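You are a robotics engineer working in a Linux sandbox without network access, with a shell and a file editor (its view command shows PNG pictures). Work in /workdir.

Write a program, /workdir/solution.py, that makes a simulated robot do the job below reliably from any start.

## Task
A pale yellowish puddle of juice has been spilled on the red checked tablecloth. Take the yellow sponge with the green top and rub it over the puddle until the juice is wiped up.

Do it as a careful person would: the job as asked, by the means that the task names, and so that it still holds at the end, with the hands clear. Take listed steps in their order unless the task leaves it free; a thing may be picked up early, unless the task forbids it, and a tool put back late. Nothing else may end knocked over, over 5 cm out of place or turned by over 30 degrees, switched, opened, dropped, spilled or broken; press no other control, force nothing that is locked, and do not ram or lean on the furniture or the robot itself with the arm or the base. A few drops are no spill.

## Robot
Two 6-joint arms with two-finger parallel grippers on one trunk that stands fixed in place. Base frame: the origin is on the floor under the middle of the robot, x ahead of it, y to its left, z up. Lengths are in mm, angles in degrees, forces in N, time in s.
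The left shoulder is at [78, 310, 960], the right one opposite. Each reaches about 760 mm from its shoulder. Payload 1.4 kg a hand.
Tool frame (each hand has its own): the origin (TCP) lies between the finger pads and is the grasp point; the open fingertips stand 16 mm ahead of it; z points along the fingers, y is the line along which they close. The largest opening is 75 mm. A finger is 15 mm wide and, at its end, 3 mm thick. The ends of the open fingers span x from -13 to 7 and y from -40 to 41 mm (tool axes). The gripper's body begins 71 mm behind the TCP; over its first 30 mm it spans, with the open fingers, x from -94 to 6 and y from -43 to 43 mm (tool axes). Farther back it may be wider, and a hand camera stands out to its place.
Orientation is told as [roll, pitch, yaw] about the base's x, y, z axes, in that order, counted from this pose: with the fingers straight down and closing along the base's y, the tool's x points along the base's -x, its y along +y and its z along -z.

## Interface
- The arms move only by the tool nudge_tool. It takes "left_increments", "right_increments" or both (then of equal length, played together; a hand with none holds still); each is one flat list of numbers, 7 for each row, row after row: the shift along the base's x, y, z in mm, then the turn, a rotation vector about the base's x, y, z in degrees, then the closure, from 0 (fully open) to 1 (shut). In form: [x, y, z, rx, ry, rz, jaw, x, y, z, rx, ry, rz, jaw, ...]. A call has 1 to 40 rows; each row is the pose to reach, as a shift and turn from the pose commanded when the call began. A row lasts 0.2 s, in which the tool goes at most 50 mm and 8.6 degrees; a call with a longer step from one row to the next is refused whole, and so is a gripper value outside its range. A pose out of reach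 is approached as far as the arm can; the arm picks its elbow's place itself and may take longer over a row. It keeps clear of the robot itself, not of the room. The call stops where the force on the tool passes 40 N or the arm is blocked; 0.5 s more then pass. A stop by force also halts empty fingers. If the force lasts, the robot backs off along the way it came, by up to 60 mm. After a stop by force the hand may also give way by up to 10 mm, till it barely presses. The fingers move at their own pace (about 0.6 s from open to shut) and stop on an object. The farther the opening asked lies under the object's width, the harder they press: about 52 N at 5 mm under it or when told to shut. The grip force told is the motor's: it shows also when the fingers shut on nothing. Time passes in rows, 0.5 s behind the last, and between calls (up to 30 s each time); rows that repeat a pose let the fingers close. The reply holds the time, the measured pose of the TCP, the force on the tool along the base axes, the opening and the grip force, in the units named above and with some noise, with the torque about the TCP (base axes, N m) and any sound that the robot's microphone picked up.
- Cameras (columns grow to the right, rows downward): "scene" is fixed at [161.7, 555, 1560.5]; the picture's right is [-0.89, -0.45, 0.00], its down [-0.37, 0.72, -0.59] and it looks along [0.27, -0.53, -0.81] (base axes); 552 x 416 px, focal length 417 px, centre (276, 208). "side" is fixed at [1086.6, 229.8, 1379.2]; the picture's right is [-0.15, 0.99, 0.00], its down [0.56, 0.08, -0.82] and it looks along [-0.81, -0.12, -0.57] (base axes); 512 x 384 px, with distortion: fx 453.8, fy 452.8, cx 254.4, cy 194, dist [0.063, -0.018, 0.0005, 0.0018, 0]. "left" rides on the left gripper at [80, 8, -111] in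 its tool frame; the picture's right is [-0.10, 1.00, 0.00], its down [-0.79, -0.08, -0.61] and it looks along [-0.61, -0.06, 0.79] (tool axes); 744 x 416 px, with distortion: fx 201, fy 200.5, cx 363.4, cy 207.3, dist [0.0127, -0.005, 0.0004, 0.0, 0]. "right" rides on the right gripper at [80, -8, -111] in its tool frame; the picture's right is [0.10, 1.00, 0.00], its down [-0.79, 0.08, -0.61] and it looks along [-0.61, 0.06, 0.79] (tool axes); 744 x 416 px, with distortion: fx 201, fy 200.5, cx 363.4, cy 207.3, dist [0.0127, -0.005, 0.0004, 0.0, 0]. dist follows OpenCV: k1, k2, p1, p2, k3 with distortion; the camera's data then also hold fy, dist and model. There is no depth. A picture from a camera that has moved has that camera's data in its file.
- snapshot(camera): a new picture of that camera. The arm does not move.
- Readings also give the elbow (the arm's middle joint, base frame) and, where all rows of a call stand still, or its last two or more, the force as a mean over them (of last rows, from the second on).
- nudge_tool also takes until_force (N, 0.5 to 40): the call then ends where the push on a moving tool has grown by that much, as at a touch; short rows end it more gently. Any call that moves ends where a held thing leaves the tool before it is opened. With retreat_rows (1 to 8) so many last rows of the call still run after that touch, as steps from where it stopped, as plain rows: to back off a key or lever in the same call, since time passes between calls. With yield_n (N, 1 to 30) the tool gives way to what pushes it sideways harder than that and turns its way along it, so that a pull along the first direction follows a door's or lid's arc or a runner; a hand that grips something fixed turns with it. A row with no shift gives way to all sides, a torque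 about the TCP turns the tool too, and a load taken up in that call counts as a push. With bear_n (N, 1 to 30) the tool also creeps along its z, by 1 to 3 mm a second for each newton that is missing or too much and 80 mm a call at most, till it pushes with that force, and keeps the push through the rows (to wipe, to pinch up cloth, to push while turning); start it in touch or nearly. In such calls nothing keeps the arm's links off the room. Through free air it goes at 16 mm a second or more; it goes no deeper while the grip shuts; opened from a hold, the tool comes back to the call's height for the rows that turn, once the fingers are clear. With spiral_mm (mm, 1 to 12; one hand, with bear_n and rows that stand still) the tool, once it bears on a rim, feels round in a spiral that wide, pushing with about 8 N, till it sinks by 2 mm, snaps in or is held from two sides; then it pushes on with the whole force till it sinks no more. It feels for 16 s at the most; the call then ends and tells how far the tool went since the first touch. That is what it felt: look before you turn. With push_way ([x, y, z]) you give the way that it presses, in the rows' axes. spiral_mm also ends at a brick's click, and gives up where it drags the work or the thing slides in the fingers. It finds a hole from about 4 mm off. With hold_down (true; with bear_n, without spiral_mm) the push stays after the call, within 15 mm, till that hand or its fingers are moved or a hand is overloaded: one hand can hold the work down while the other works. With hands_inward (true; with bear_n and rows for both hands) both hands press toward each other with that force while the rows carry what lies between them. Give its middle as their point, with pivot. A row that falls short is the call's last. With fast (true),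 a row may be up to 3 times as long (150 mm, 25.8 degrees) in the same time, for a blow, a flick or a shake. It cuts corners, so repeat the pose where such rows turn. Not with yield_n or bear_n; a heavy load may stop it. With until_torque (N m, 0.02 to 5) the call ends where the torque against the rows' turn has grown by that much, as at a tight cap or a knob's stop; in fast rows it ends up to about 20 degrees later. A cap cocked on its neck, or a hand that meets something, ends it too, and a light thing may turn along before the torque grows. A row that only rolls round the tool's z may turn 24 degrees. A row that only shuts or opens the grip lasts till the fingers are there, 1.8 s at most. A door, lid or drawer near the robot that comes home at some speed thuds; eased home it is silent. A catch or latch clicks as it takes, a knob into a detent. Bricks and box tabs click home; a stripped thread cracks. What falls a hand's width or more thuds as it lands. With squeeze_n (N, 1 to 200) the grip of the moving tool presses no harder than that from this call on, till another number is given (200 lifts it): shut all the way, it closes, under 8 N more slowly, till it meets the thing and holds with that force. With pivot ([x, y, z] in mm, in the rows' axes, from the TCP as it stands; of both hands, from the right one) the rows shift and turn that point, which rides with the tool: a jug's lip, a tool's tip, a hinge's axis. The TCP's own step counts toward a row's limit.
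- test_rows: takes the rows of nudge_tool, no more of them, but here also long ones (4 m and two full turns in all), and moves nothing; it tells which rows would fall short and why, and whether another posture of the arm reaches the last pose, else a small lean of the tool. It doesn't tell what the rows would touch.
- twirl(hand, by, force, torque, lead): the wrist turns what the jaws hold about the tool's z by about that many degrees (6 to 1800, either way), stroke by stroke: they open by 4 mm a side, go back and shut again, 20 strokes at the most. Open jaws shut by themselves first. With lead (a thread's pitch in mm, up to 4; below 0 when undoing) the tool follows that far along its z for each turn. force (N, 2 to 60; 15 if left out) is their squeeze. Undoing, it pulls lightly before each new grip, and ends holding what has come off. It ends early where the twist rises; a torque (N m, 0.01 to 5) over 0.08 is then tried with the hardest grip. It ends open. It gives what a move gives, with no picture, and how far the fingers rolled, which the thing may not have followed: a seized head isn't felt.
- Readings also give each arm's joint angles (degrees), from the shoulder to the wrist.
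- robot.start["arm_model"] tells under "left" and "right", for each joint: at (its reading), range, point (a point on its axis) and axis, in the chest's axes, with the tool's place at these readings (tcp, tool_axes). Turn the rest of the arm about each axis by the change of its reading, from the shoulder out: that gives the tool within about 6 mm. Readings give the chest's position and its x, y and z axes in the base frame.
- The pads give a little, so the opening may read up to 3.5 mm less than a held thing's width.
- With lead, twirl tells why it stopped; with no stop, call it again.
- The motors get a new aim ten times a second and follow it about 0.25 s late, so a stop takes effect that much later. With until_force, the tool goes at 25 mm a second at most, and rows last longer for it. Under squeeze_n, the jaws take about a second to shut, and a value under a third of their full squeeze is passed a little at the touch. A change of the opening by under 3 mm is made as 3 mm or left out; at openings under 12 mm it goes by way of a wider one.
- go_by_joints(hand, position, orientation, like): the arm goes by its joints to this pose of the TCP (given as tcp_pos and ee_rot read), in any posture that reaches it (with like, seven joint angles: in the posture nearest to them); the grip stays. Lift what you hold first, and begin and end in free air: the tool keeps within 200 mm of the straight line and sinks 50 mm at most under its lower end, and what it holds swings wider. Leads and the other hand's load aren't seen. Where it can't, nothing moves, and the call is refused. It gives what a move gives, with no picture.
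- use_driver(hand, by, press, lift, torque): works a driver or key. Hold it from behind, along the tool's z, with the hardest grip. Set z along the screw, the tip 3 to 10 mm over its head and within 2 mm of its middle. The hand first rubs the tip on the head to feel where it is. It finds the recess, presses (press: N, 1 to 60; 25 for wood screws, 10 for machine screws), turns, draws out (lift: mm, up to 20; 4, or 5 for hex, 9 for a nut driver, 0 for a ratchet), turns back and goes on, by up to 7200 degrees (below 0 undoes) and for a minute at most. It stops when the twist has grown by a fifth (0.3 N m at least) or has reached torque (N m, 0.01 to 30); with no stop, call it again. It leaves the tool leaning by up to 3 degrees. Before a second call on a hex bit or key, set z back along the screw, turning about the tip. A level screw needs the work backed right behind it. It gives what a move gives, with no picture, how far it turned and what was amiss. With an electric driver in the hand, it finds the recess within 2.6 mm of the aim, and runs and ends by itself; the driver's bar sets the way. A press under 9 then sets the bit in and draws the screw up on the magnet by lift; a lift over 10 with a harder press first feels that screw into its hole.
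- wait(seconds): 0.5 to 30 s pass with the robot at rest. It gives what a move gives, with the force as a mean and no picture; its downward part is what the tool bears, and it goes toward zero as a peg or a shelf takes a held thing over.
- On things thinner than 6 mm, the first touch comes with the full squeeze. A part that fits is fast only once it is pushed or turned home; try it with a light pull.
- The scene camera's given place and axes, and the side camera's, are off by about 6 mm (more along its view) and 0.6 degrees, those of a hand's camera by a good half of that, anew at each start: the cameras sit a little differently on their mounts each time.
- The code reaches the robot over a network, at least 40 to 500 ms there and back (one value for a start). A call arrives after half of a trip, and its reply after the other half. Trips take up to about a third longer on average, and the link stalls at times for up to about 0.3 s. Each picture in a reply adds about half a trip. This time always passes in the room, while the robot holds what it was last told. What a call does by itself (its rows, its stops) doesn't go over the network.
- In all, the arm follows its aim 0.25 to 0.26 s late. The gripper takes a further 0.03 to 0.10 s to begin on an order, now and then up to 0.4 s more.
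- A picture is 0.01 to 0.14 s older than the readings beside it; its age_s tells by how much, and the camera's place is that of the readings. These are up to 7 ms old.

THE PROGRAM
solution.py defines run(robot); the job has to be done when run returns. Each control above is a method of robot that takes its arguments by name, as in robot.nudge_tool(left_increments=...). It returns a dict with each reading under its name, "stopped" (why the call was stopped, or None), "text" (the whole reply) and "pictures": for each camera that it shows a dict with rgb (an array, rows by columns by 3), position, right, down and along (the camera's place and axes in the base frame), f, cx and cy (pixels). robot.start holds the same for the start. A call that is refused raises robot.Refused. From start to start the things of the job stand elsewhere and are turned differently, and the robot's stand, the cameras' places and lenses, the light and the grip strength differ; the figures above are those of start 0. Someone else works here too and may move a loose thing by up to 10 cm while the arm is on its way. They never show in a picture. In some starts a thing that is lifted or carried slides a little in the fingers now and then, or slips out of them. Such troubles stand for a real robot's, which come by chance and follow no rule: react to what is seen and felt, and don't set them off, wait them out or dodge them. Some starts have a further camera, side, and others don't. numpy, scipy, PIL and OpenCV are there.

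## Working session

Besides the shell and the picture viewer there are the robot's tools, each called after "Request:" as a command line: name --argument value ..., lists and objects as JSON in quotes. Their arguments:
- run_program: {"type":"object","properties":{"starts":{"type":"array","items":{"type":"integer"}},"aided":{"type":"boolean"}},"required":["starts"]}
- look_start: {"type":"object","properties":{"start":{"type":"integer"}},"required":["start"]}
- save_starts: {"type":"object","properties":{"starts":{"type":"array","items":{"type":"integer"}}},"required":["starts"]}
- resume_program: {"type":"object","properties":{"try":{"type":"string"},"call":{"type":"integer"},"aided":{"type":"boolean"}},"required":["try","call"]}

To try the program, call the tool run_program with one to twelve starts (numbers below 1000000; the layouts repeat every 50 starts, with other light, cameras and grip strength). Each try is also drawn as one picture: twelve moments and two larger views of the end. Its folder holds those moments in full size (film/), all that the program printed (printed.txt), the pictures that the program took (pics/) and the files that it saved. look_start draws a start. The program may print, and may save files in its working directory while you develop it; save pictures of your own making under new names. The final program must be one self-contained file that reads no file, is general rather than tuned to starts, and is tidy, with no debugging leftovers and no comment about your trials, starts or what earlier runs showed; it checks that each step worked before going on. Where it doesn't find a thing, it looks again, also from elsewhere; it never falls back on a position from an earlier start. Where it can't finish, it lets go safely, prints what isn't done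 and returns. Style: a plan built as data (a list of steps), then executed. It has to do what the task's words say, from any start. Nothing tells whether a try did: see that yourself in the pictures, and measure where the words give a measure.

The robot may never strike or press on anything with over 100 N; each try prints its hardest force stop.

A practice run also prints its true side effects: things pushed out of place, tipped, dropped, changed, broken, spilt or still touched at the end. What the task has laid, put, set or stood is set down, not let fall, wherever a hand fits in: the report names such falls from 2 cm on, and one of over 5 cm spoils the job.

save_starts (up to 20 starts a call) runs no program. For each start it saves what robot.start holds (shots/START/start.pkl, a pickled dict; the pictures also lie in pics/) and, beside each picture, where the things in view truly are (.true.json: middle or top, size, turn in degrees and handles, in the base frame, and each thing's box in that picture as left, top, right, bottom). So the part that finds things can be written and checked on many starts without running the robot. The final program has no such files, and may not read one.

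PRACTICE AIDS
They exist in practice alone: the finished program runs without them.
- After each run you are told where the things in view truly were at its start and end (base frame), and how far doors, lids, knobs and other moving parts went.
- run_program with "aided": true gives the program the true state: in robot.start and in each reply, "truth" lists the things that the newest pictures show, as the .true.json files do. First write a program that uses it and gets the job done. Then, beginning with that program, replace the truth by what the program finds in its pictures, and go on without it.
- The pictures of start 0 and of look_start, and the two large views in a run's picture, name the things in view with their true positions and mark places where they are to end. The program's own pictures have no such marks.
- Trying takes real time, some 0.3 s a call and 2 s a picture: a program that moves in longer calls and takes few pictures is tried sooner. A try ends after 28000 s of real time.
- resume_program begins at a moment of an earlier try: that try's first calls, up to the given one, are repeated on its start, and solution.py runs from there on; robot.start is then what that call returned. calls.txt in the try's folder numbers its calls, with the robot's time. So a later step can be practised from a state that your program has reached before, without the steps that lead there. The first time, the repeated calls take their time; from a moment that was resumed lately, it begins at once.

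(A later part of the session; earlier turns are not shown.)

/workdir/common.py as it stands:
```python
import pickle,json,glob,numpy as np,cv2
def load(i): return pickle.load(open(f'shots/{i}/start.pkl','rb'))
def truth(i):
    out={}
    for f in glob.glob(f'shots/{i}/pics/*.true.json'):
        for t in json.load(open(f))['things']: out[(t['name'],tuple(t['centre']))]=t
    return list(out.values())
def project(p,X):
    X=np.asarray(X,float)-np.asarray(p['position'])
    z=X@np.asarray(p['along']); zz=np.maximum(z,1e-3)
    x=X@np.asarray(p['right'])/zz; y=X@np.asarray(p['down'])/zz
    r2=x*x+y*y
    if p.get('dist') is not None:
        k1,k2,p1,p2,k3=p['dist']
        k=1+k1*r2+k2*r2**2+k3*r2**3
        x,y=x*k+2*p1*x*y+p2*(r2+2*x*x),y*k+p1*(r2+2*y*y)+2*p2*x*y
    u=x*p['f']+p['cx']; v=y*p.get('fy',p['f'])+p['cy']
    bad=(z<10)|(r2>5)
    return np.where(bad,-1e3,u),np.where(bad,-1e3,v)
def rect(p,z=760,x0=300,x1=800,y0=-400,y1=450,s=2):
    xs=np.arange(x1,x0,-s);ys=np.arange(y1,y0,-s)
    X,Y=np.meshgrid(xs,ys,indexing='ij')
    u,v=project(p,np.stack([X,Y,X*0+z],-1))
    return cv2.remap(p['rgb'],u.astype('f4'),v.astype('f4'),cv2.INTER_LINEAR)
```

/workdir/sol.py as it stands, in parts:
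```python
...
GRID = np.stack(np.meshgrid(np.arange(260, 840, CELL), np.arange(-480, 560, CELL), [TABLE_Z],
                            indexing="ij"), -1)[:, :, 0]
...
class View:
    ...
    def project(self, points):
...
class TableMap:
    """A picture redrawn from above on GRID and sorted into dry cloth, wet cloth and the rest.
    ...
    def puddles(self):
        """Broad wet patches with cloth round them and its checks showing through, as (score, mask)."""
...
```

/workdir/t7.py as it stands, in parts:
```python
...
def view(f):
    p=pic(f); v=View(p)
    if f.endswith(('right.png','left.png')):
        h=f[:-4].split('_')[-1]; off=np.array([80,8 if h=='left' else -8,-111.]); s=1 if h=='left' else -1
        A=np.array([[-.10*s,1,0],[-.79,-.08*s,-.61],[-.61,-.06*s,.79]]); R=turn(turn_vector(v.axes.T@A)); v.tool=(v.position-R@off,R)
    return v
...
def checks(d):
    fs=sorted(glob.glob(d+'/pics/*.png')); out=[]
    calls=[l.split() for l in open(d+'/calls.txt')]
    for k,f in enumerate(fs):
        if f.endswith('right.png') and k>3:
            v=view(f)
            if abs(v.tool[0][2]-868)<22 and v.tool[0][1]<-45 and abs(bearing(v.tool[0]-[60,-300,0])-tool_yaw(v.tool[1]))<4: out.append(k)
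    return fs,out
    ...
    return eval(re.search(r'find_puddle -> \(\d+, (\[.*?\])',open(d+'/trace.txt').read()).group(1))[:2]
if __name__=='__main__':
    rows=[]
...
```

View /workdir/runs/011_start12/film.png

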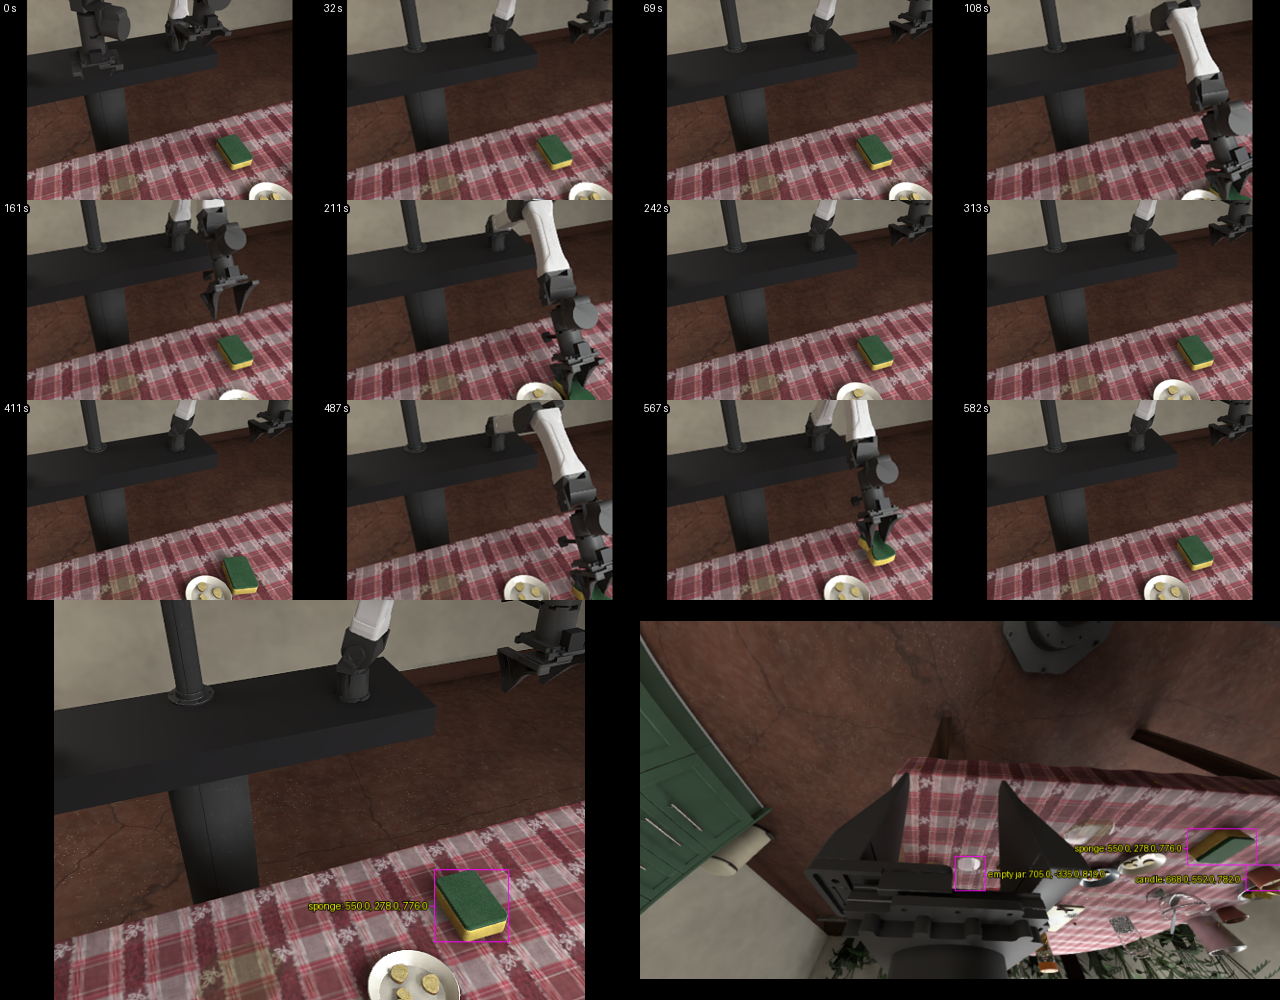

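```bash
cd /workdir && grep -v -E '^\[[0-9.]+\] (shift|rise_to)' runs/011_start12/trace.txt | cut -c1-220 | head -90
```

```text
[2.7] move left [270.0, 520.0, 960.0] .. ->  @[266.3, 517.4, 960.4] [0.2, 0.7, 0.1] F[-3.0, -4.1, -2.1] g74.9/0.1 
[5.5] move right [300.0, -400.0, 960.0] .. ->  @[299.4, -398.9, 960.5] [-0.6, -0.2, 0.0] F[-4.4, 1.7, -1.4] g74.9/0.0 
[9.4] move left [336.2, 169.9, 865.0] .. ->  @[335.7, 173.8, 864.5] [-0.3, -20.1, -25.3] F[0.6, 0.1, 0.7] g74.9/0.1 
[12.8] move left [270.0, 520.0, 960.0] .. ->  @[274.2, 516.7, 959.1] [-0.1, -0.8, 0.3] F[-4.0, -4.9, -1.7] g74.9/0.1 
[15.2] move left [370.0, 330.0, 930.0] .. ->  @[369.4, 331.9, 930.6] [-0.1, -19.2, -0.2] F[3.1, 1.2, 0.3] g74.9/0.0 
[18.1] move left [270.0, 520.0, 960.0] .. ->  @[269.5, 517.4, 960.2] [0.2, -0.8, 0.2] F[-3.4, -4.2, -2.6] g74.9/0.1 
[21.8] move left [336.2, 169.9, 865.0] .. ->  @[333.9, 173.9, 864.4] [0.0, -19.2, -25.6] F[-3.5, 2.0, 0.8] g74.9/0.0 
[25.1] move left [270.0, 520.0, 960.0] .. ->  @[272.2, 515.9, 961.6] [0.4, -0.7, 0.0] F[-3.8, -4.0, -3.4] g74.9/0.1 
[29.0] move left [370.0, 150.0, 930.0] .. ->  @[366.9, 154.1, 928.7] [-0.3, -19.2, 0.1] F[-4.1, 3.0, -1.9] g74.9/0.0 
[32.3] move left [270.0, 520.0, 960.0] .. ->  @[272.6, 516.9, 960.0] [0.1, -0.9, 0.3] F[-3.3, -4.0, -2.4] g74.9/0.0 
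[36.1] move left [336.2, 169.9, 865.0] .. ->  @[333.3, 174.0, 864.6] [-0.1, -18.9, -25.8] F[-0.5, 0.2, 0.1] g74.9/0.1 
[39.4] move left [270.0, 520.0, 960.0] .. ->  @[273.2, 515.6, 961.5] [0.4, -1.2, 0.2] F[-4.2, -3.7, -2.7] g74.9/0.1 
[43.6] move right [370.0, 0.0, 930.0] .. ->  @[370.2, -1.0, 931.1] [0.7, -19.7, 0.4] F[-5.3, -6.4, -2.5] g74.9/0.1 
[47.3] move right [300.0, -400.0, 960.0] .. ->  @[300.2, -397.7, 958.6] [-0.3, -0.4, -0.5] F[-4.2, 2.0, -2.2] g74.9/0.0 
[51.1] move left [336.2, 169.9, 865.0] .. ->  @[333.2, 173.2, 863.8] [-0.4, -19.0, -25.2] F[0.3, -0.1, 0.2] g74.9/0.1 
[54.9] move left [270.0, 520.0, 960.0] .. ->  @[273.5, 515.1, 960.8] [0.0, -0.9, 0.1] F[-4.4, -5.2, -3.0] g74.9/0.1 
[57.6] move right [370.0, -200.0, 930.0] .. ->  @[365.8, -201.7, 929.3] [0.2, -18.8, 0.2] F[-1.5, -2.9, -2.0] g74.9/0.1 
[60.4] move right [300.0, -400.0, 960.0] .. ->  @[303.3, -398.3, 960.0] [-0.3, -1.1, -0.1] F[-4.2, 1.8, -1.3] g74.9/0.0 
[64.9] move left [671.0, 361.7, 865.0] .. ->  @[667.1, 365.2, 861.9] [0.1, -33.5, 5.4] F[-2.7, 0.9, -0.4] g74.9/0.0 
[69.0] move left [270.0, 520.0, 960.0] .. ->  @[275.2, 520.5, 960.3] [0.0, -1.2, 0.4] F[4.7, 4.2, 0.4] g74.9/0.0 
[69.0] find_puddle -> (23268, [740.0, 353.0, 760.0])  (8.2s)
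[69.0] find_sponge -> P(556,271,792.0,-2)  
[69.0] plan -> park(right) pick_up(left,[P(556,271,792.0,-2)]) wipe() lay_down(left,home) check_cloth() park(left) park(right)  (1.8s)
[75.4] move left [512.6, 272.2, 877.0] .. ->  @[506.8, 271.6, 876.9] [0.3, -39.0, -2.2] F[-5.1, 0.4, -0.5] g74.9/0.0 
[75.4] measure_sponge left -> P(550,276,785.6,-2)  
[78.2] move left [545.3, 276.2, 837.6] .. ->  @[545.9, 275.1, 839.2] [0.1, -40.4, -1.5] F[-5.9, -0.3, 0.2] g74.9/0.1 
[78.2] measure_sponge left -> P(549,277,785.5,-2)  
[79.6] move left [543.8, 277.1, 821.5] .. ->  @[550.0, 276.4, 829.0] [0.1, -41.6, -1.5] F[1.2, -0.7, 2.8] g74.9/0.2 
[79.6] measure_sponge left -> P(549,277,785.1,-2)  
[81.5] move left [543.7, 276.9, 791.1] ->  @[543.9, 277.2, 790.0] [0.1, -41.4, -1.5] F[1.6, -0.9, 2.4] g74.9/0.0 
[82.5] move left [543.7, 276.9, 779.1] ->  @[544.8, 277.2, 779.6] [0.1, -41.4, -1.5] F[-0.7, -0.1, 3.7] g74.9/0.1 
[83.6] set_opening left 36.0 ->  @[545.8, 277.1, 780.4] [0.1, -41.6, -1.4] F[-1.6, -0.2, 1.8] g37.4/6.8 
[83.6] check_hold left ->  @[545.8, 277.1, 780.4] [0.1, -41.6, -1.4] F[-1.6, -0.2, 1.8] g37.4/6.8 [1.   0.89] Grasp(tilt=40, roll=0, back=0) 
[85.1] check_hold left ->  @[538.4, 277.7, 811.0] [0.2, -39.6, -1.5] F[-0.9, -0.7, -2.3] g37.1/6.0 [0.99 0.72] Grasp(tilt=40, roll=0, back=0) 
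[85.1] pick_up left [P(556,271,792.0,-2)] ->   (2.0s)
[88.3] move left [704.4, 325.2, 816.0] .. ->  @[706.0, 323.0, 824.6] [0.1, -40.7, 1.8] F[6.7, -0.8, 1.7] g37.1/6.3 
[88.3] check_hold left ->  @[706.0, 323.0, 824.6] [0.1, -40.7, 1.8] F[6.7, -0.8, 1.7] g37.1/6.3 [0.92 0.67] Grasp(tilt=40, roll=0, back=0) 
[89.8] move left [704.4, 325.2, 800.0] ->  @[708.5, 326.0, 809.8] [0.0, -41.8, 2.1] F[0.6, -0.5, 2.0] g37.1/5.6 
[91.1] move left [704.4, 325.2, 792.0] ->  @[711.1, 326.1, 798.6] [0.0, -43.5, 2.1] F[7.7, -1.0, 2.1] g37.4/6.1 
[93.1] touch_down left ->  @[712.6, 326.5, 797.7] [0.0, -44.1, 2.1] F[7.4, -0.4, 1.7] g37.4/6.8 
[93.9] check_hold left ->  @[710.0, 326.6, 797.6] [0.0, -45.4, 2.1] F[8.8, 0.4, 1.3] g37.4/6.5 [0.96 0.97] Grasp(tilt=40, roll=0, back=0) 
   stroke [685.3, 444.3, 792.1] [-0.5, -44.3, 1.1] [-4.4, -2.7, 2.5] 37.1 5.8
   TEXT ['heard: thud'] 37.1 5.8
[100.7] check_hold left ->  @[685.3, 444.3, 792.1] [-0.5, -44.3, 1.1] F[-4.4, -2.7, 2.5] g37.1/5.8 [0.99 0.77] Grasp(tilt=40, roll=0, back=0) 
   stroke [700.0, 271.3, 783.9] [3.5, -43.5, 2.0] [4.5, 3.0, 0.8] 37.1 6.5
[108.2] check_hold left ->  @[700.0, 271.3, 783.9] [3.5, -43.5, 2.0] F[4.5, 3.0, 0.8] g37.1/6.5 [0.94 0.89] Grasp(tilt=40, roll=0, back=0) 
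   stroke [666.3, 487.5, 783.6] [-0.7, -42.7, 1.9] [-9.4, -4.9, 2.6] 37.1 6.3
[114.1] check_hold left ->  @[666.3, 487.5, 783.6] [-0.7, -42.7, 1.9] F[-9.4, -4.9, 2.6] g37.1/6.3 [1.   0.82] Grasp(tilt=40, roll=0, back=0) 
   stroke [662.9, 269.1, 782.3] [4.2, -44.5, 2.3] [6.2, 4.3, 1.4] 37.1 6.6
[120.1] check_hold left ->  @[662.9, 269.1, 782.3] [4.2, -44.5, 2.3] F[6.2, 4.3, 1.4] g37.1/6.6 [0.92 0.88] Grasp(tilt=40, roll=0, back=0) 
   stroke [657.3, 454.8, 782.2] [-1.7, -43.0, 2.0] [-8.4, -4.1, 2.4] 37.1 6.3
[125.0] check_hold left ->  @[657.3, 454.8, 782.2] [-1.7, -43.0, 2.0] F[-8.4, -4.1, 2.4] g37.1/6.3 [1.   0.86] Grasp(tilt=40, roll=0, back=0) 
   stroke [693.6, 268.2, 783.0] [3.0, -43.6, 2.2] [-9.8, 3.2, 2.5] 37.1 6.2
[132.0] check_hold left ->  @[693.6, 268.2, 783.0] [3.0, -43.6, 2.2] F[-9.8, 3.2, 2.5] g37.1/6.2 [0.96 0.9 ] Grasp(tilt=40, roll=0, back=0) 
   stroke [666.3, 491.3, 782.0] [-1.5, -43.7, 1.6] [-12.1, -7.3, 3.1] 37.1 6.1
[137.9] check_hold left ->  @[666.3, 491.3, 782.0] [-1.5, -43.7, 1.6] F[-12.1, -7.3, 3.1] g37.1/6.1 [1.   0.86] Grasp(tilt=40, roll=0, back=0) 
   stroke [702.8, 269.9, 782.6] [2.9, -44.2, 2.0] [-2.4, 3.3, 1.7] 37.1 6.6
[143.6] check_hold left ->  @[702.8, 269.9, 782.6] [2.9, -44.2, 2.0] F[-2.4, 3.3, 1.7] g37.1/6.6 [0.93 0.92] Grasp(tilt=40, roll=0, back=0) 
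[145.7] check_hold left ->  @[704.1, 303.1, 781.2] [-3.6, -43.8, 2.3] F[-6.6, -3.5, 1.6] g37.1/6.1 [0.98 0.94] Grasp(tilt=40, roll=0, back=0) 
[148.4] check_hold left ->  @[690.0, 321.8, 828.7] [-0.9, -39.7, 2.4] F[9.3, 1.0, -2.4] g37.1/5.7 [0.97 0.75] Grasp(tilt=40, roll=0, back=0) 
[148.4] wipe ->   
[151.3] move left [543.7, 276.9, 809.1] .. ->  @[546.5, 282.3, 817.0] [0.9, -40.4, -2.0] F[5.1, -0.1, -1.3] g37.1/5.6 
[151.3] check_hold left ->  @[546.5, 282.3, 817.0] [0.9, -40.4, -2.0] F[5.1, -0.1, -1.3] g37.1/5.6 [0.97 0.75] Grasp(tilt=40, roll=0, back=0) 
[152.8] move left [543.7, 276.9, 793.1] ->  @[545.8, 276.5, 803.5] [0.8, -41.5, -2.1] F[0.3, -0.1, 2.3] g37.1/5.7 
[154.1] move left [543.7, 276.9, 785.1] ->  @[544.4, 276.4, 786.1] [0.8, -41.6, -2.1] F[-1.0, -0.3, 1.7] g37.1/5.8 
[157.0] touch_down left ->  @[548.1, 276.0, 778.9] [0.8, -42.7, -2.1] F[-1.7, -0.4, 2.4] g37.4/7.1 
[158.0] set_opening left 75.0 ->  @[546.8, 276.1, 778.1] [0.7, -42.4, -2.1] F[-0.2, -0.3, 1.2] g74.9/0.0 
[160.6] measure_sponge left -> P(555,278,784.5,-2)  
[160.6] lay_down left home ->   
[163.0] move left [659.8, 346.6, 865.0] .. ->  @[656.8, 344.1, 874.2] [0.2, -35.7, 4.7] F[-12.6, -1.1, -1.8] g74.9/0.0 
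[167.3] move left [270.0, 520.0, 960.0] .. ->  @[271.9, 523.5, 949.1] [-0.1, 0.8, 0.4] F[4.9, 2.9, 0.4] g74.9/0.0 
[167.3] check_cloth -> (5708, [751.0, 265.0, 760.0])  
[167.3] let_go ->   
[167.3] find_sponge -> P(555,278,784.5,-2)  
[167.3] plan -> park(right) pick_up(left,[P(549,277,785.1,-2)]) wipe() lay_down(left,home) check_cloth() park(left) park(right)  
[172.8] move left [511.3, 279.4, 869.5] .. ->  @[504.8, 278.6, 871.1] [0.3, -38.9, -3.1] F[-6.0, 0.9, -0.2] g74.9/0.1 
[172.8] measure_sponge left -> P(553,277,785.6,-2)  
[175.5] move left [547.5, 277.2, 837.6] .. ->  @[547.1, 276.8, 838.6] [0.3, -40.4, -2.6] F[-4.4, 1.0, 0.5] g74.9/0.0 
[175.5] measure_sponge left -> P(551,277,785.2,-2)  
[176.9] move left [545.6, 277.3, 821.2] .. ->  @[553.3, 276.4, 827.9] [0.0, -41.3, -2.1] F[2.3, 0.1, 2.2] g74.9/0.1 
[176.9] measure_sponge left -> P(550,277,784.8,-2)  
[178.8] move left [544.9, 277.1, 790.8] ->  @[543.9, 277.8, 789.7] [-0.1, -41.1, -2.0] F[0.5, 0.1, 2.3] g74.9/0.0 
[179.8] move left [544.9, 277.1, 778.8] ->  @[544.7, 277.0, 778.6] [-0.1, -41.1, -2.0] F[1.4, -0.7, 2.7] g74.9/0.0 
[180.9] set_opening left 36.0 ->  @[546.2, 276.6, 779.7] [0.0, -41.5, -2.1] F[-1.0, -0.5, 2.3] g37.4/7.2 
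[180.9] check_hold left ->  @[546.2, 276.6, 779.7] [0.0, -41.5, -2.1] F[-1.0, -0.5, 2.3] g37.4/7.2 [1.  0.9] Grasp(tilt=40, roll=0, back=0) 
[182.4] check_hold left ->  @[539.1, 277.0, 810.4] [0.0, -39.7, -2.1] F[0.0, 0.1, -4.2] g37.1/5.7 [1.   0.77] Grasp(tilt=40, roll=0, back=0) 
[182.4] pick_up left [P(549,277,785.1,-2)] ->   (1.8s)
[185.7] move left [700.4, 343.5, 816.0] .. ->  @[701.0, 341.3, 820.6] [-0.2, -39.6, -1.5] F[-2.9, -0.9, 0.4] g37.1/5.8 
[185.7] check_hold left ->  @[701.0, 341.3, 820.6] [-0.2, -39.6, -1.5] F[-2.9, -0.9, 0.4] g37.1/5.8 [0.99 0.77] Grasp(tilt=40, roll=0, back=0) 
[187.0] move left [700.4, 343.5, 800.0] ->  @[705.5, 344.2, 814.0] [0.1, -41.4, -1.6] F[0.0, -0.5, 1.6] g37.1/5.8 
```

```bash
cd /workdir && cat r3.py && ls runs/011_start12/pics | head -40 && cat > t9.py <<'E'
# whole-table maps of given pictures: raw, rectified, tint, masks
from t7 import *
def big(f,sc=0.8):
    v=view(f); T=TableMap(v)
    im=cv2.remap(v.rgb,v.project(GRID).astype('f4'),None,1).clip(0,255).astype('u1')[:,:,::-1].copy()
    t=cv2.applyColorMap(np.clip(100+T.tint*1000,0,255).astype('u1'),cv2.COLORMAP_JET); t[~T.seen]=0
    m=im//3; m[T.cloth]=(110,110,110); m[T.wet]=(0,140,140); m[T.sponge]=(0,255,0)
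    for s,p in T.puddles(): m[p]=(0,255,255)
    raw=v.rgb.clip(0,255).astype('u1')[:,:,::-1]; raw=cv2.resize(raw,(int(raw.shape[1]*290/raw.shape[0]),290)); raw=np.pad(raw,((0,0),(0,max(0,520-raw.shape[1])),(0,0)))[:,:520]
    o=np.hstack([raw]+[x[::-1,::-1] for x in(im,t,m)]); o=cv2.resize(o,None,fx=sc,fy=sc); cv2.putText(o,f.split('/')[1]+' '+f.split('/')[-1][:-4],(2,14),0,.5,(255,255,255)); return o
if __name__=='__main__':
    d=sys.argv[1]; fs=sorted(glob.glob(d+'/pics/*.png')); sel=[fs[int(k)] for k in sys.argv[2].split(',')]
    cv2.imwrite('m.png',np.vstack([big(f) for f in sel]))
E
python3 t9.py runs/011_start12 4,5,6,7,9,11,13
```

```text
from common import *
import sys,os
def pic(f):
    p=json.load(open(f[:-4]+'.json')); p['rgb']=cv2.imread(f)[:,:,::-1].copy(); return p
if __name__=='__main__':
    d=sys.argv[1]; cx,cy=float(sys.argv[2]),float(sys.argv[3]); a=[];b=[]
    for n in sys.argv[4:]:
        f=glob.glob(f'{d}/pics/{n}*.png')[0]
        im=rect(pic(f),x0=cx-120,x1=cx+120,y0=cy-120,y1=cy+120,s=.75)
        g=im.astype('f4')+3; y=np.log(g[...,1]/g[...,2]); m=np.median(y[im.sum(2)>0])
        a.append(im[:,:,::-1]); b.append(cv2.applyColorMap(np.clip(100+(y-m)*500,0,255).astype('u1'),cv2.COLORMAP_JET))
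    cv2.imwrite('m.png',np.vstack([np.hstack(a),np.hstack(b)]))
000_left.json
000_left.png
000_right.json
000_right.png
000_scene.json
000_scene.png
000_side.json
000_side.png
004_scene.json
004_scene.png
005_side.json
005_side.png
007_left.json
007_left.png
011_left.json
011_left.png
015_left.json
015_left.png
019_left.json
019_left.png
023_left.json
023_left.png
027_right.json
027_right.png
031_left.json
031_left.png
035_right.json
035_right.png
039_left.json
039_left.png
042_scene.json
042_scene.png
043_side.json
043_side.png
046_left.json
046_left.png
048_left.json
048_left.png
050_left.json
050_left.png
```

View /workdir/m.png

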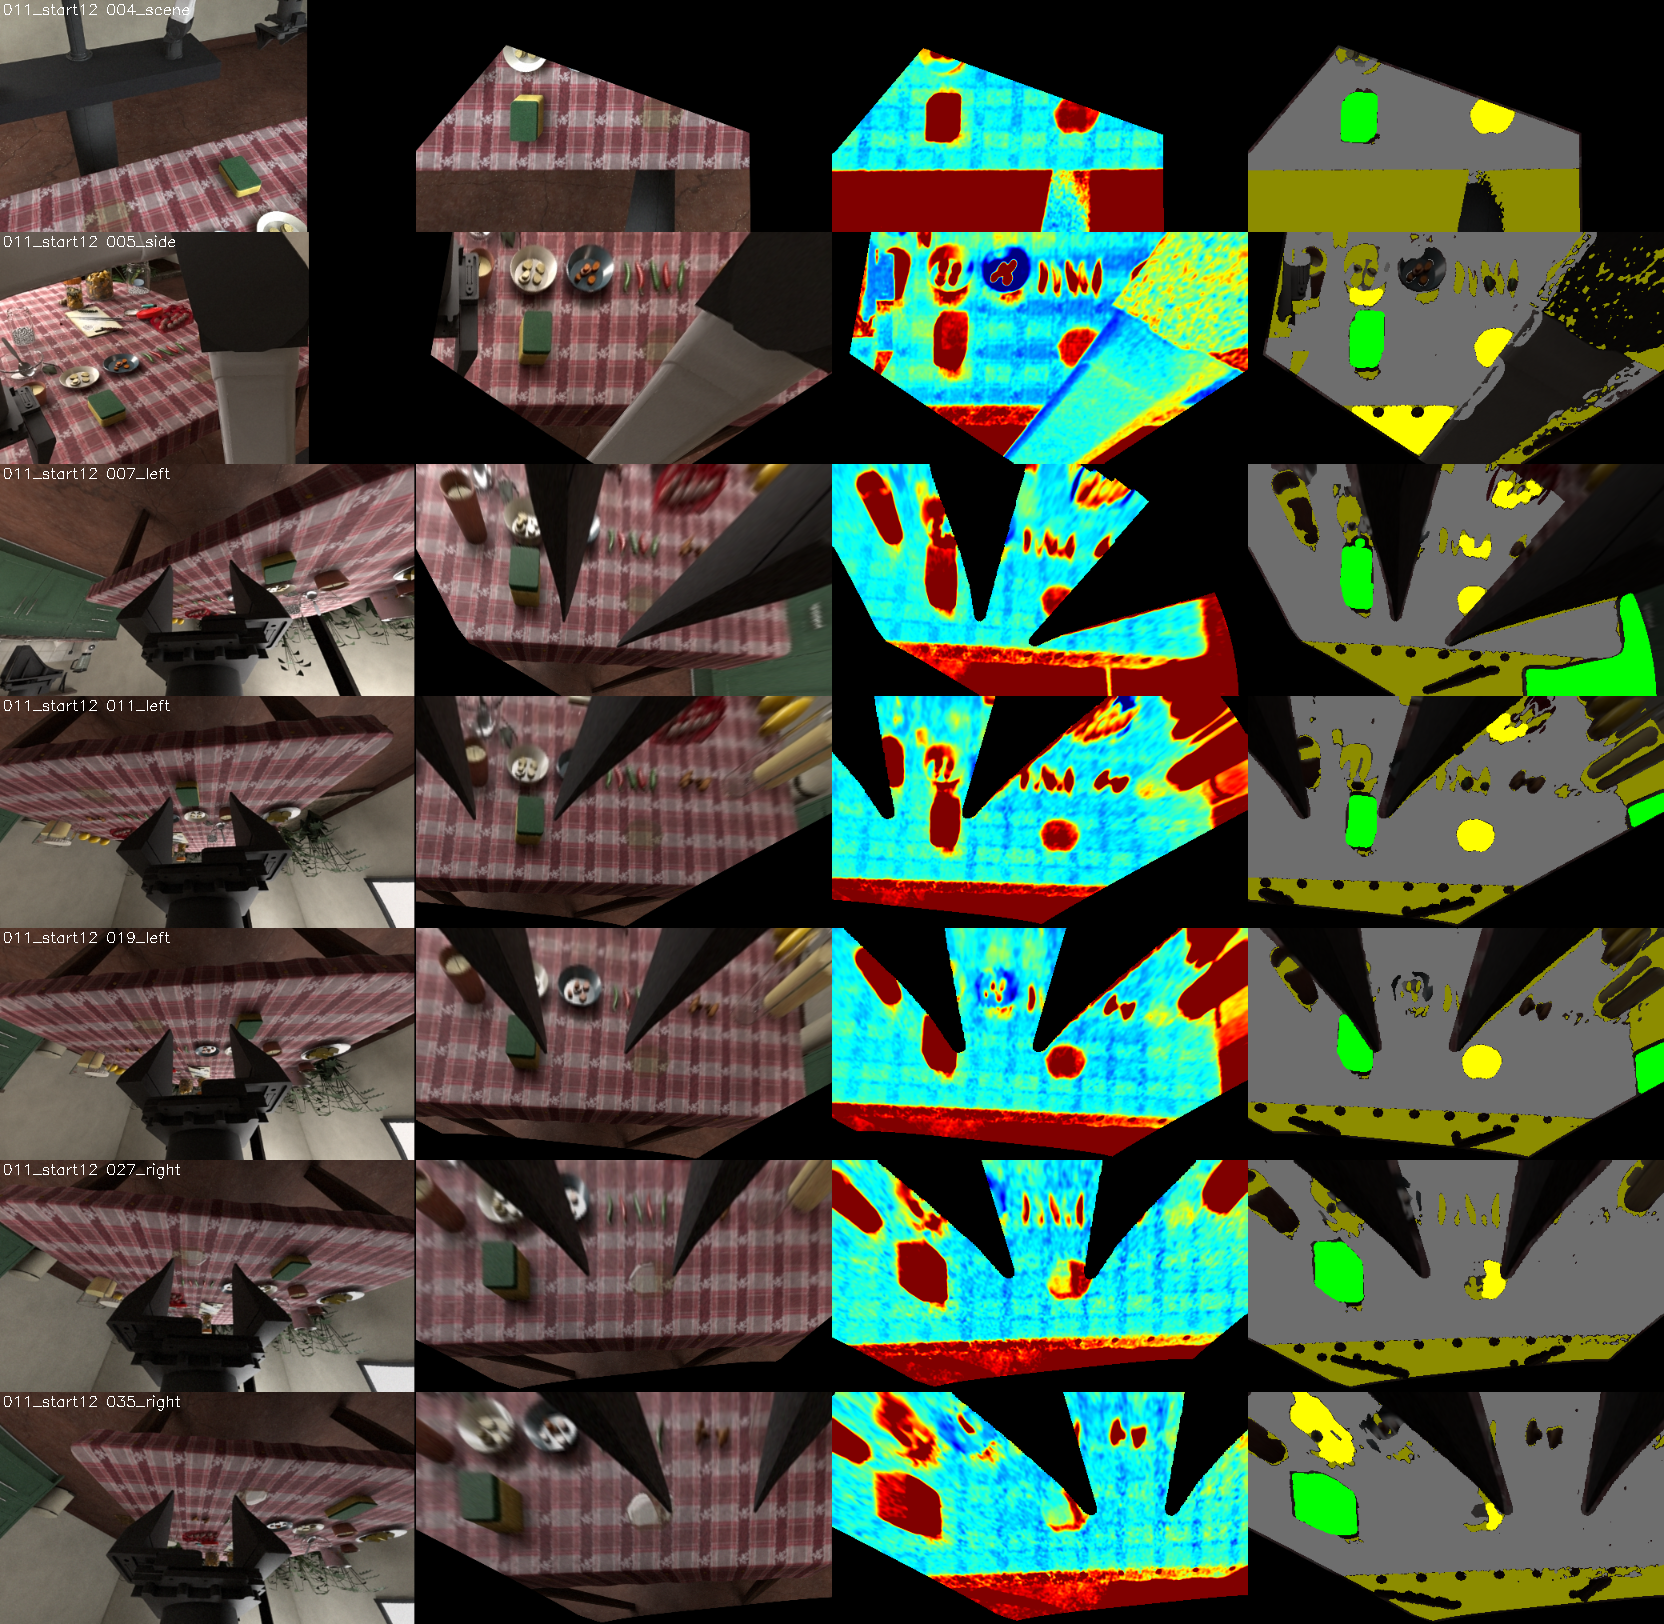

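View /workdir/runs/011_start24/film.png

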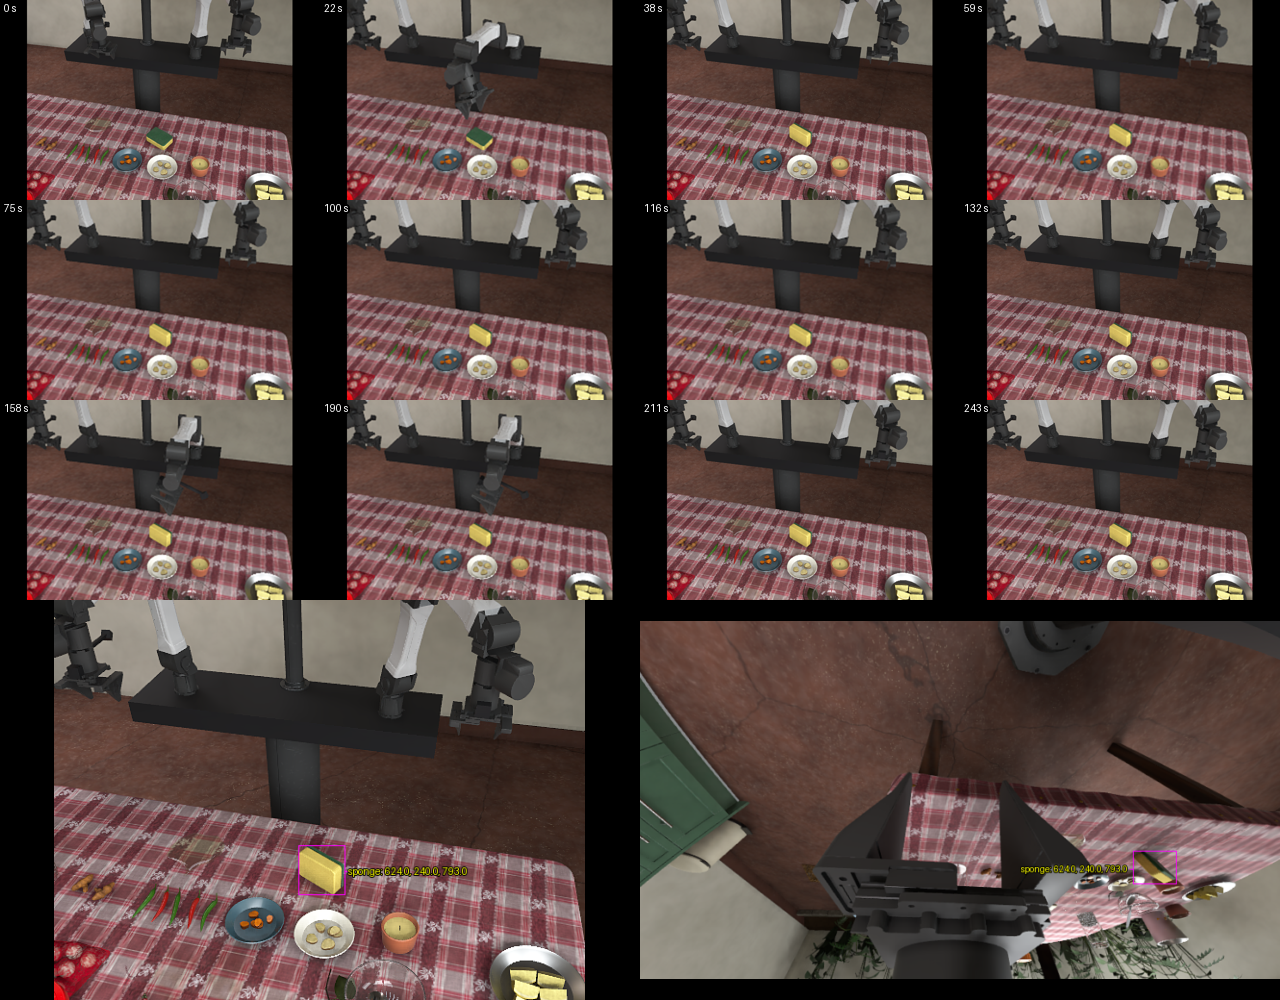

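```bash
cd /workdir && cut -c1-230 runs/011_start24/trace.txt | head -42; echo; cut -c1-230 runs/011_start4/trace.txt | grep -v -E 'shift|rise_to' | head -64 | awk 'NR<22 || NR>36'; cat mm.py
```

```text
[0.0] rise_to left 835.0 ->  @[235.5, 491.4, 992.3] [0.7, 0.2, 0.2] F[0.6, 0.3, -0.8] g74.9/0.1 
[1.5] move left [270.0, 520.0, 960.0] .. ->  @[266.1, 519.0, 961.4] [0.3, 0.3, 0.3] F[-0.7, -2.0, 0.3] g74.9/0.0 
[1.5] rise_to right 835.0 ->  @[315.7, -104.9, 949.0] [0.4, 0.1, 0.2] F[0.1, 0.0, -0.5] g74.9/0.1 
[4.0] move right [300.0, -400.0, 960.0] .. ->  @[298.4, -400.3, 959.2] [-0.3, 0.0, -0.3] F[-5.3, 2.2, -1.8] g74.9/0.1 
[9.0] move right [544.2, -65.8, 865.0] .. ->  @[546.1, -66.2, 870.9] [0.5, -20.4, 25.6] F[-12.5, -6.1, -1.7] g74.9/0.0 
[9.0] rise_to right 835.0 ->  @[546.1, -66.2, 870.9] [0.5, -20.4, 25.6] F[-12.5, -6.1, -1.7] g74.9/0.0 
[13.0] move right [300.0, -400.0, 960.0] .. ->  @[302.6, -399.2, 953.0] [0.2, 0.0, 0.3] F[4.3, -0.3, 0.1] g74.9/0.1 
[13.0] find_puddle -> (10500, [578.0, -52.0, 760.0])  
[13.0] find_sponge -> P(616,233,792.0,64)  
[13.0] handover_place P(616,233,792.0,64) [P(569,-142,792.0,13)] -> P(543,108,792.0,10)  (1.5s)
[13.0] plan -> park(right) pick_up(left,[P(543,108,792.0,10)]) lay_down(left,handover) park(left) pick_up(right,[P(543,108,792.0,10)]) wipe() lay_down(right,handover) check_cloth() park(right) pick_up(left,[P(616,233,792.0,64)]) l
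[21.6] move left [597.7, 204.5, 884.9] .. ->  @[602.2, 206.4, 888.9] [-6.0, -30.1, 66.1] F[0.4, 0.6, 0.5] g74.9/0.1 
[21.6] measure_sponge left -> P(625,241,791.3,64)  
[24.0] move left [622.1, 236.6, 845.3] .. ->  @[620.2, 232.8, 845.6] [-4.3, -34.7, 66.2] F[-4.6, 0.8, 1.3] g74.9/0.0 
[24.0] measure_sponge left -> P(627,240,790.6,64)  
[25.7] move left [624.2, 235.1, 828.7] .. ->  @[621.8, 238.7, 814.2] [-3.3, -39.6, 66.2] F[14.1, -3.6, -0.9] g74.9/0.0 
[25.7] measure_sponge left -> P(628,235,790.9,64)  
[27.6] move left [625.5, 230.3, 799.0] ->  @[629.1, 229.8, 812.5] [-5.2, -39.8, 67.3] F[-9.6, 3.8, 1.6] g74.9/0.0 
[29.3] move left [625.5, 230.3, 787.0] ->  @[618.3, 235.1, 781.2] [-2.0, -40.5, 65.5] F[6.4, -2.3, -0.6] g74.9/0.0 
[30.4] shift left [0.0, 0.0, 0.0] ->  @[624.0, 233.1, 785.0] [-3.6, -40.6, 66.5] F[-5.1, 2.0, 0.2] g36.0/0.4 
[30.4] set_opening left 36.0 ->  @[624.0, 233.1, 785.0] [-3.6, -40.6, 66.5] F[-5.1, 2.0, 0.2] g36.0/0.4 
[30.4] check_hold left -> EXC @[624.0, 233.1, 785.0] [-3.6, -40.6, 66.5] F[-5.1, 2.0, 0.2] g36.0/0.4 0 Grasp(tilt=40, roll=-4, back=0) 
[30.4] pick_up left [P(543,108,792.0,10)] -> EXC  
[31.9] shift left [0.0, 0.0, 0.0] ->  @[623.7, 233.8, 785.6] [-3.5, -40.6, 66.5] F[1.0, -0.3, 0.1] g74.9/0.1 
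[31.9] set_opening left 75.0 ->  @[623.7, 233.8, 785.6] [-3.5, -40.6, 66.5] F[1.0, -0.3, 0.1] g74.9/0.1 
[34.0] shift left [-20.5, -37.2, 64.4] ->  @[601.9, 194.4, 835.4] [-3.1, -39.7, 66.1] F[-0.1, 2.0, -0.9] g74.9/0.1 
[34.0] rise_to left 835.0 ->  @[601.9, 194.4, 835.4] [-3.1, -39.7, 66.1] F[-0.1, 2.0, -0.9] g74.9/0.1 
[37.4] move left [270.0, 520.0, 960.0] .. ->  @[271.7, 518.1, 973.0] [-0.4, -0.7, 1.3] F[-3.1, -2.5, -2.0] g74.9/0.1 
[37.4] let_go ->   
[40.6] move left [370.0, 330.0, 930.0] .. ->  @[372.0, 330.8, 928.8] [-0.4, -19.6, -0.5] F[5.7, 1.6, 2.0] g74.9/0.0 
[40.6] rise_to left 835.0 ->  @[372.0, 330.8, 928.8] [-0.4, -19.6, -0.5] F[5.7, 1.6, 2.0] g74.9/0.0 
[43.5] move left [270.0, 520.0, 960.0] .. ->  @[269.7, 517.5, 959.3] [0.0, -0.8, 0.4] F[-3.6, -4.9, -2.5] g74.9/0.2 
[43.5] find_sponge -> P(564,244,792.0,84)  
[43.5] handover_place P(628,235,790.9,64) [P(569,-142,792.0,13)] -> P(543,108,792.0,10)  
[43.5] plan -> park(right) pick_up(left,[P(543,108,792.0,10)]) lay_down(left,handover) park(left) pick_up(right,[P(543,108,792.0,10)]) wipe() lay_down(right,handover) check_cloth() park(right) pick_up(left,[P(628,235,790.9,64)]) l
   TEXT ['left hand out of reach, approached as far as the arm can: row 17 (row 17: joint 4 at its end (1 is at the shoulder); short by 9.0 mm and 2.0 degrees)'] 74.9 0.1
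[48.3] move left [566.1, 267.2, 887.4] .. ->  @[556.8, 275.8, 890.4] [0.3, -18.7, -94.0] F[-7.9, -0.5, -2.3] g74.9/0.1 
[48.3] measure_sponge left -> EXC  
[48.3] pick_up left [P(543,108,792.0,10)] -> EXC  
[48.3] rise_to left 835.0 ->  @[556.8, 275.8, 890.4] [0.3, -18.7, -94.0] F[-7.9, -0.5, -2.3] g74.9/0.1 
[52.9] move left [270.0, 520.0, 960.0] .. ->  @[270.7, 517.6, 954.3] [-1.1, -0.1, -0.9] F[3.0, 3.1, -0.3] g74.9/0.1 
[52.9] let_go ->   

[3.0] move left [270.0, 520.0, 960.0] .. ->  @[267.5, 519.1, 960.7] [0.6, 0.0, 0.3] F[-4.8, -4.8, -2.9] g74.9/0.0 
[5.3] move right [300.0, -400.0, 960.0] .. ->  @[298.6, -400.1, 959.5] [0.0, 0.1, -0.1] F[-1.0, 1.2, 0.7] g74.9/0.1 
[10.0] move right [528.8, -58.8, 865.0] .. ->  @[531.8, -57.9, 869.2] [0.1, -20.7, 27.1] F[-10.0, -5.3, -1.7] g74.9/0.1 
[14.0] move right [300.0, -400.0, 960.0] .. ->  @[299.2, -400.9, 955.0] [0.4, 0.8, -0.2] F[1.8, -0.4, 0.8] g74.9/0.2 
[14.0] find_puddle -> (11408, [547.0, -44.0, 760.0])  
[14.0] find_sponge -> P(562,102,792.0,19)  
[14.0] plan -> park(left) pick_up(right,[P(562,102,792.0,19)]) wipe() lay_down(right,home) check_cloth() park(left) park(right)  
[20.4] move right [522.1, 84.6, 878.9] .. ->  @[522.1, 84.5, 886.0] [4.9, -40.6, 15.6] F[5.8, 4.3, 1.7] g74.9/0.0 
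[20.4] measure_sponge right -> P(561,106,798.3,22)  
[23.2] move right [556.4, 103.2, 852.4] .. ->  @[555.4, 104.9, 851.6] [4.9, -40.1, 18.7] F[-9.6, -7.3, -1.8] g74.9/0.0 
[23.2] measure_sponge right -> P(564,101,798.9,22)  
[24.9] move right [558.9, 98.7, 837.0] .. ->  @[557.6, 98.2, 829.0] [4.9, -38.9, 19.0] F[11.0, 10.6, -0.8] g74.9/0.1 
[24.9] measure_sponge right -> P(564,101,799.0,22)  
[26.8] move right [559.2, 98.8, 807.1] ->  @[561.5, 100.5, 820.1] [5.6, -40.0, 18.6] F[4.1, 4.0, 1.2] g74.9/0.0 
[28.5] move right [559.2, 98.8, 795.1] ->  @[559.3, 98.7, 793.1] [5.4, -39.7, 18.7] F[2.1, 2.2, 0.7] g74.9/0.1 
[29.6] set_opening right 36.0 ->  @[560.3, 99.8, 793.3] [5.7, -40.2, 18.5] F[1.6, 3.0, 2.7] g37.6/8.5 
[29.6] check_hold right ->  @[560.3, 99.8, 793.3] [5.7, -40.2, 18.5] F[1.6, 3.0, 2.7] g37.6/8.5 [1.  0.9] Grasp(tilt=40, roll=4, back=0) 
[31.3] check_hold right ->  @[555.9, 95.1, 816.6] [4.7, -38.1, 19.1] F[-1.5, -1.5, -2.1] g37.3/7.0 [1.   0.82] Grasp(tilt=40, roll=4, back=0) 
[31.3] pick_up right [P(562,102,792.0,19)] ->   (1.6s)
[33.0] move right [560.2, 48.3, 818.1] .. ->  @[559.4, 49.9, 821.7] [5.0, -39.7, 11.4] F[11.4, 8.6, -1.6] g37.3/6.5 
[33.0] check_hold right ->  @[559.4, 49.9, 821.7] [5.0, -39.7, 11.4] F[11.4, 8.6, -1.6] g37.3/6.5 [1.   0.81] Grasp(tilt=40, roll=4, back=0) 
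   stroke [579.7, -112.1, 792.9] [9.4, -42.7, 9.8] [4.8, 4.6, -0.3] 37.3 7.0
[72.0] check_hold right ->  @[579.7, -112.1, 792.9] [9.4, -42.7, 9.8] F[4.8, 4.6, -0.3] g37.3/7.0 [1.  0.9] Grasp(tilt=40, roll=4, back=0) 
   stroke [567.0, 33.2, 795.4] [4.0, -42.4, 10.5] [-4.9, -6.7, 0.6] 37.3 7.6
[76.9] check_hold right ->  @[567.0, 33.2, 795.4] [4.0, -42.4, 10.5] F[-4.9, -6.7, 0.6] g37.3/7.6 [1.   0.89] Grasp(tilt=40, roll=4, back=0) 
[80.0] check_hold right ->  @[555.5, 36.7, 840.0] [3.8, -39.7, 11.6] F[-2.9, -2.0, -2.5] g37.3/6.9 [1.   0.81] Grasp(tilt=40, roll=4, back=0) 
[80.0] wipe ->   
[82.1] move right [559.2, 98.8, 825.1] .. ->  @[562.2, 104.2, 846.6] [7.3, -41.8, 16.8] F[2.3, 0.4, 0.5] g37.3/6.4 
[82.1] check_hold right ->  @[562.2, 104.2, 846.6] [7.3, -41.8, 16.8] F[2.3, 0.4, 0.5] g37.3/6.4 [1.   0.81] Grasp(tilt=40, roll=4, back=0) 
[84.1] move right [559.2, 98.8, 809.1] ->  @[556.6, 98.9, 801.5] [6.6, -40.7, 17.3] F[3.3, 2.6, -0.5] g37.3/6.9 
[84.9] move right [559.2, 98.8, 801.1] ->  @[560.0, 100.2, 806.7] [7.0, -41.3, 17.2] F[-7.5, -6.1, 0.5] g37.3/6.4 
[88.2] touch_down right ->  @[561.4, 101.6, 797.6] [7.2, -41.8, 17.1] F[-8.0, -7.3, 2.0] g37.3/7.0 
[89.2] set_opening right 75.0 ->  @[561.5, 101.4, 797.0] [7.3, -41.7, 17.1] F[4.6, 5.0, 0.0] g74.9/0.0 
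[91.3] measure_sponge right -> EXC  
[91.3] lay_down right home -> EXC  
   TEXT ['heard: thud, thud'] 74.9 0.0
[95.5] move right [300.0, -400.0, 960.0] .. ->  @[298.9, -397.3, 968.1] [0.3, -0.8, -0.4] F[-4.3, 1.9, -2.0] g74.9/0.0 
[95.5] let_go ->   
[98.6] move left [370.0, 330.0, 930.0] .. ->  @[372.0, 331.2, 929.5] [-0.7, -19.5, -0.1] F[5.3, 2.1, 2.1] g74.9/0.1 
[101.5] move left [270.0, 520.0, 960.0] .. ->  @[269.4, 518.4, 960.3] [0.3, -0.7, -0.1] F[-3.9, -3.9, -2.9] g74.9/0.0 
[105.5] move left [370.0, 150.0, 930.0] .. ->  @[366.7, 152.1, 928.0] [0.1, -19.2, 0.0] F[-1.3, 1.0, -0.3] g74.9/0.0 
[109.4] move left [270.0, 520.0, 960.0] .. ->  @[273.2, 516.0, 960.4] [-0.1, -0.8, 0.0] F[-5.1, -5.1, -3.0] g74.9/0.0 
[113.5] move right [370.0, 0.0, 930.0] .. ->  @[369.2, -2.2, 930.6] [0.1, -19.7, 0.4] F[-2.5, -2.8, -1.2] g74.9/0.1 
[117.7] move right [300.0, -400.0, 960.0] .. ->  @[296.6, -397.1, 956.6] [-0.6, -0.1, -0.6] F[-4.6, 2.8, -2.2] g74.9/0.1 
[120.2] move right [370.0, -200.0, 930.0] .. ->  @[369.5, -203.2, 932.4] [0.2, -19.5, 0.6] F[-2.5, -1.8, -2.9] g74.9/0.1 
[123.4] move right [300.0, -400.0, 960.0] .. ->  @[302.1, -398.4, 960.4] [-0.3, -0.6, -0.3] F[-2.8, 1.8, -1.8] g74.9/0.0 
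[123.4] find_sponge -> P(564,101,799.0,22)  (3.5s)
[123.4] let_go ->   
[126.4] move left [370.0, 330.0, 930.0] .. ->  @[369.4, 330.3, 928.8] [-0.4, -19.2, 0.2] F[0.1, 0.7, -0.7] g74.9/0.1 
import sys,glob,cv2,numpy as np
d=sys.argv[1]; pat=sys.argv[2]; n=int(sys.argv[3]); sc=float(sys.argv[4]) if len(sys.argv)>4 else 1
fs=sorted(f for p in pat.split(',') for f in glob.glob(f'{d}/pics/*{p}.png'))
if len(sys.argv)>5: fs=eval('fs['+sys.argv[5]+']')
ims=[]
for f in fs:
    im=cv2.imread(f); im=cv2.resize(im,None,fx=sc,fy=sc); cv2.putText(im,f.split('/')[-1],(5,15),0,.5,(0,255,255),1); ims.append(im)
H=max(i.shape[0] for i in ims);W=max(i.shape[1] for i in ims)
ims=[np.pad(i,((0,H-i.shape[0]),(0,W-i.shape[1]),(0,0))) for i in ims]
while len(ims)%n: ims.append(ims[0]*0)
cv2.imwrite('/workdir/m.png',np.vstack([np.hstack(ims[k:k+n]) for k in range(0,len(ims),n)]))
```

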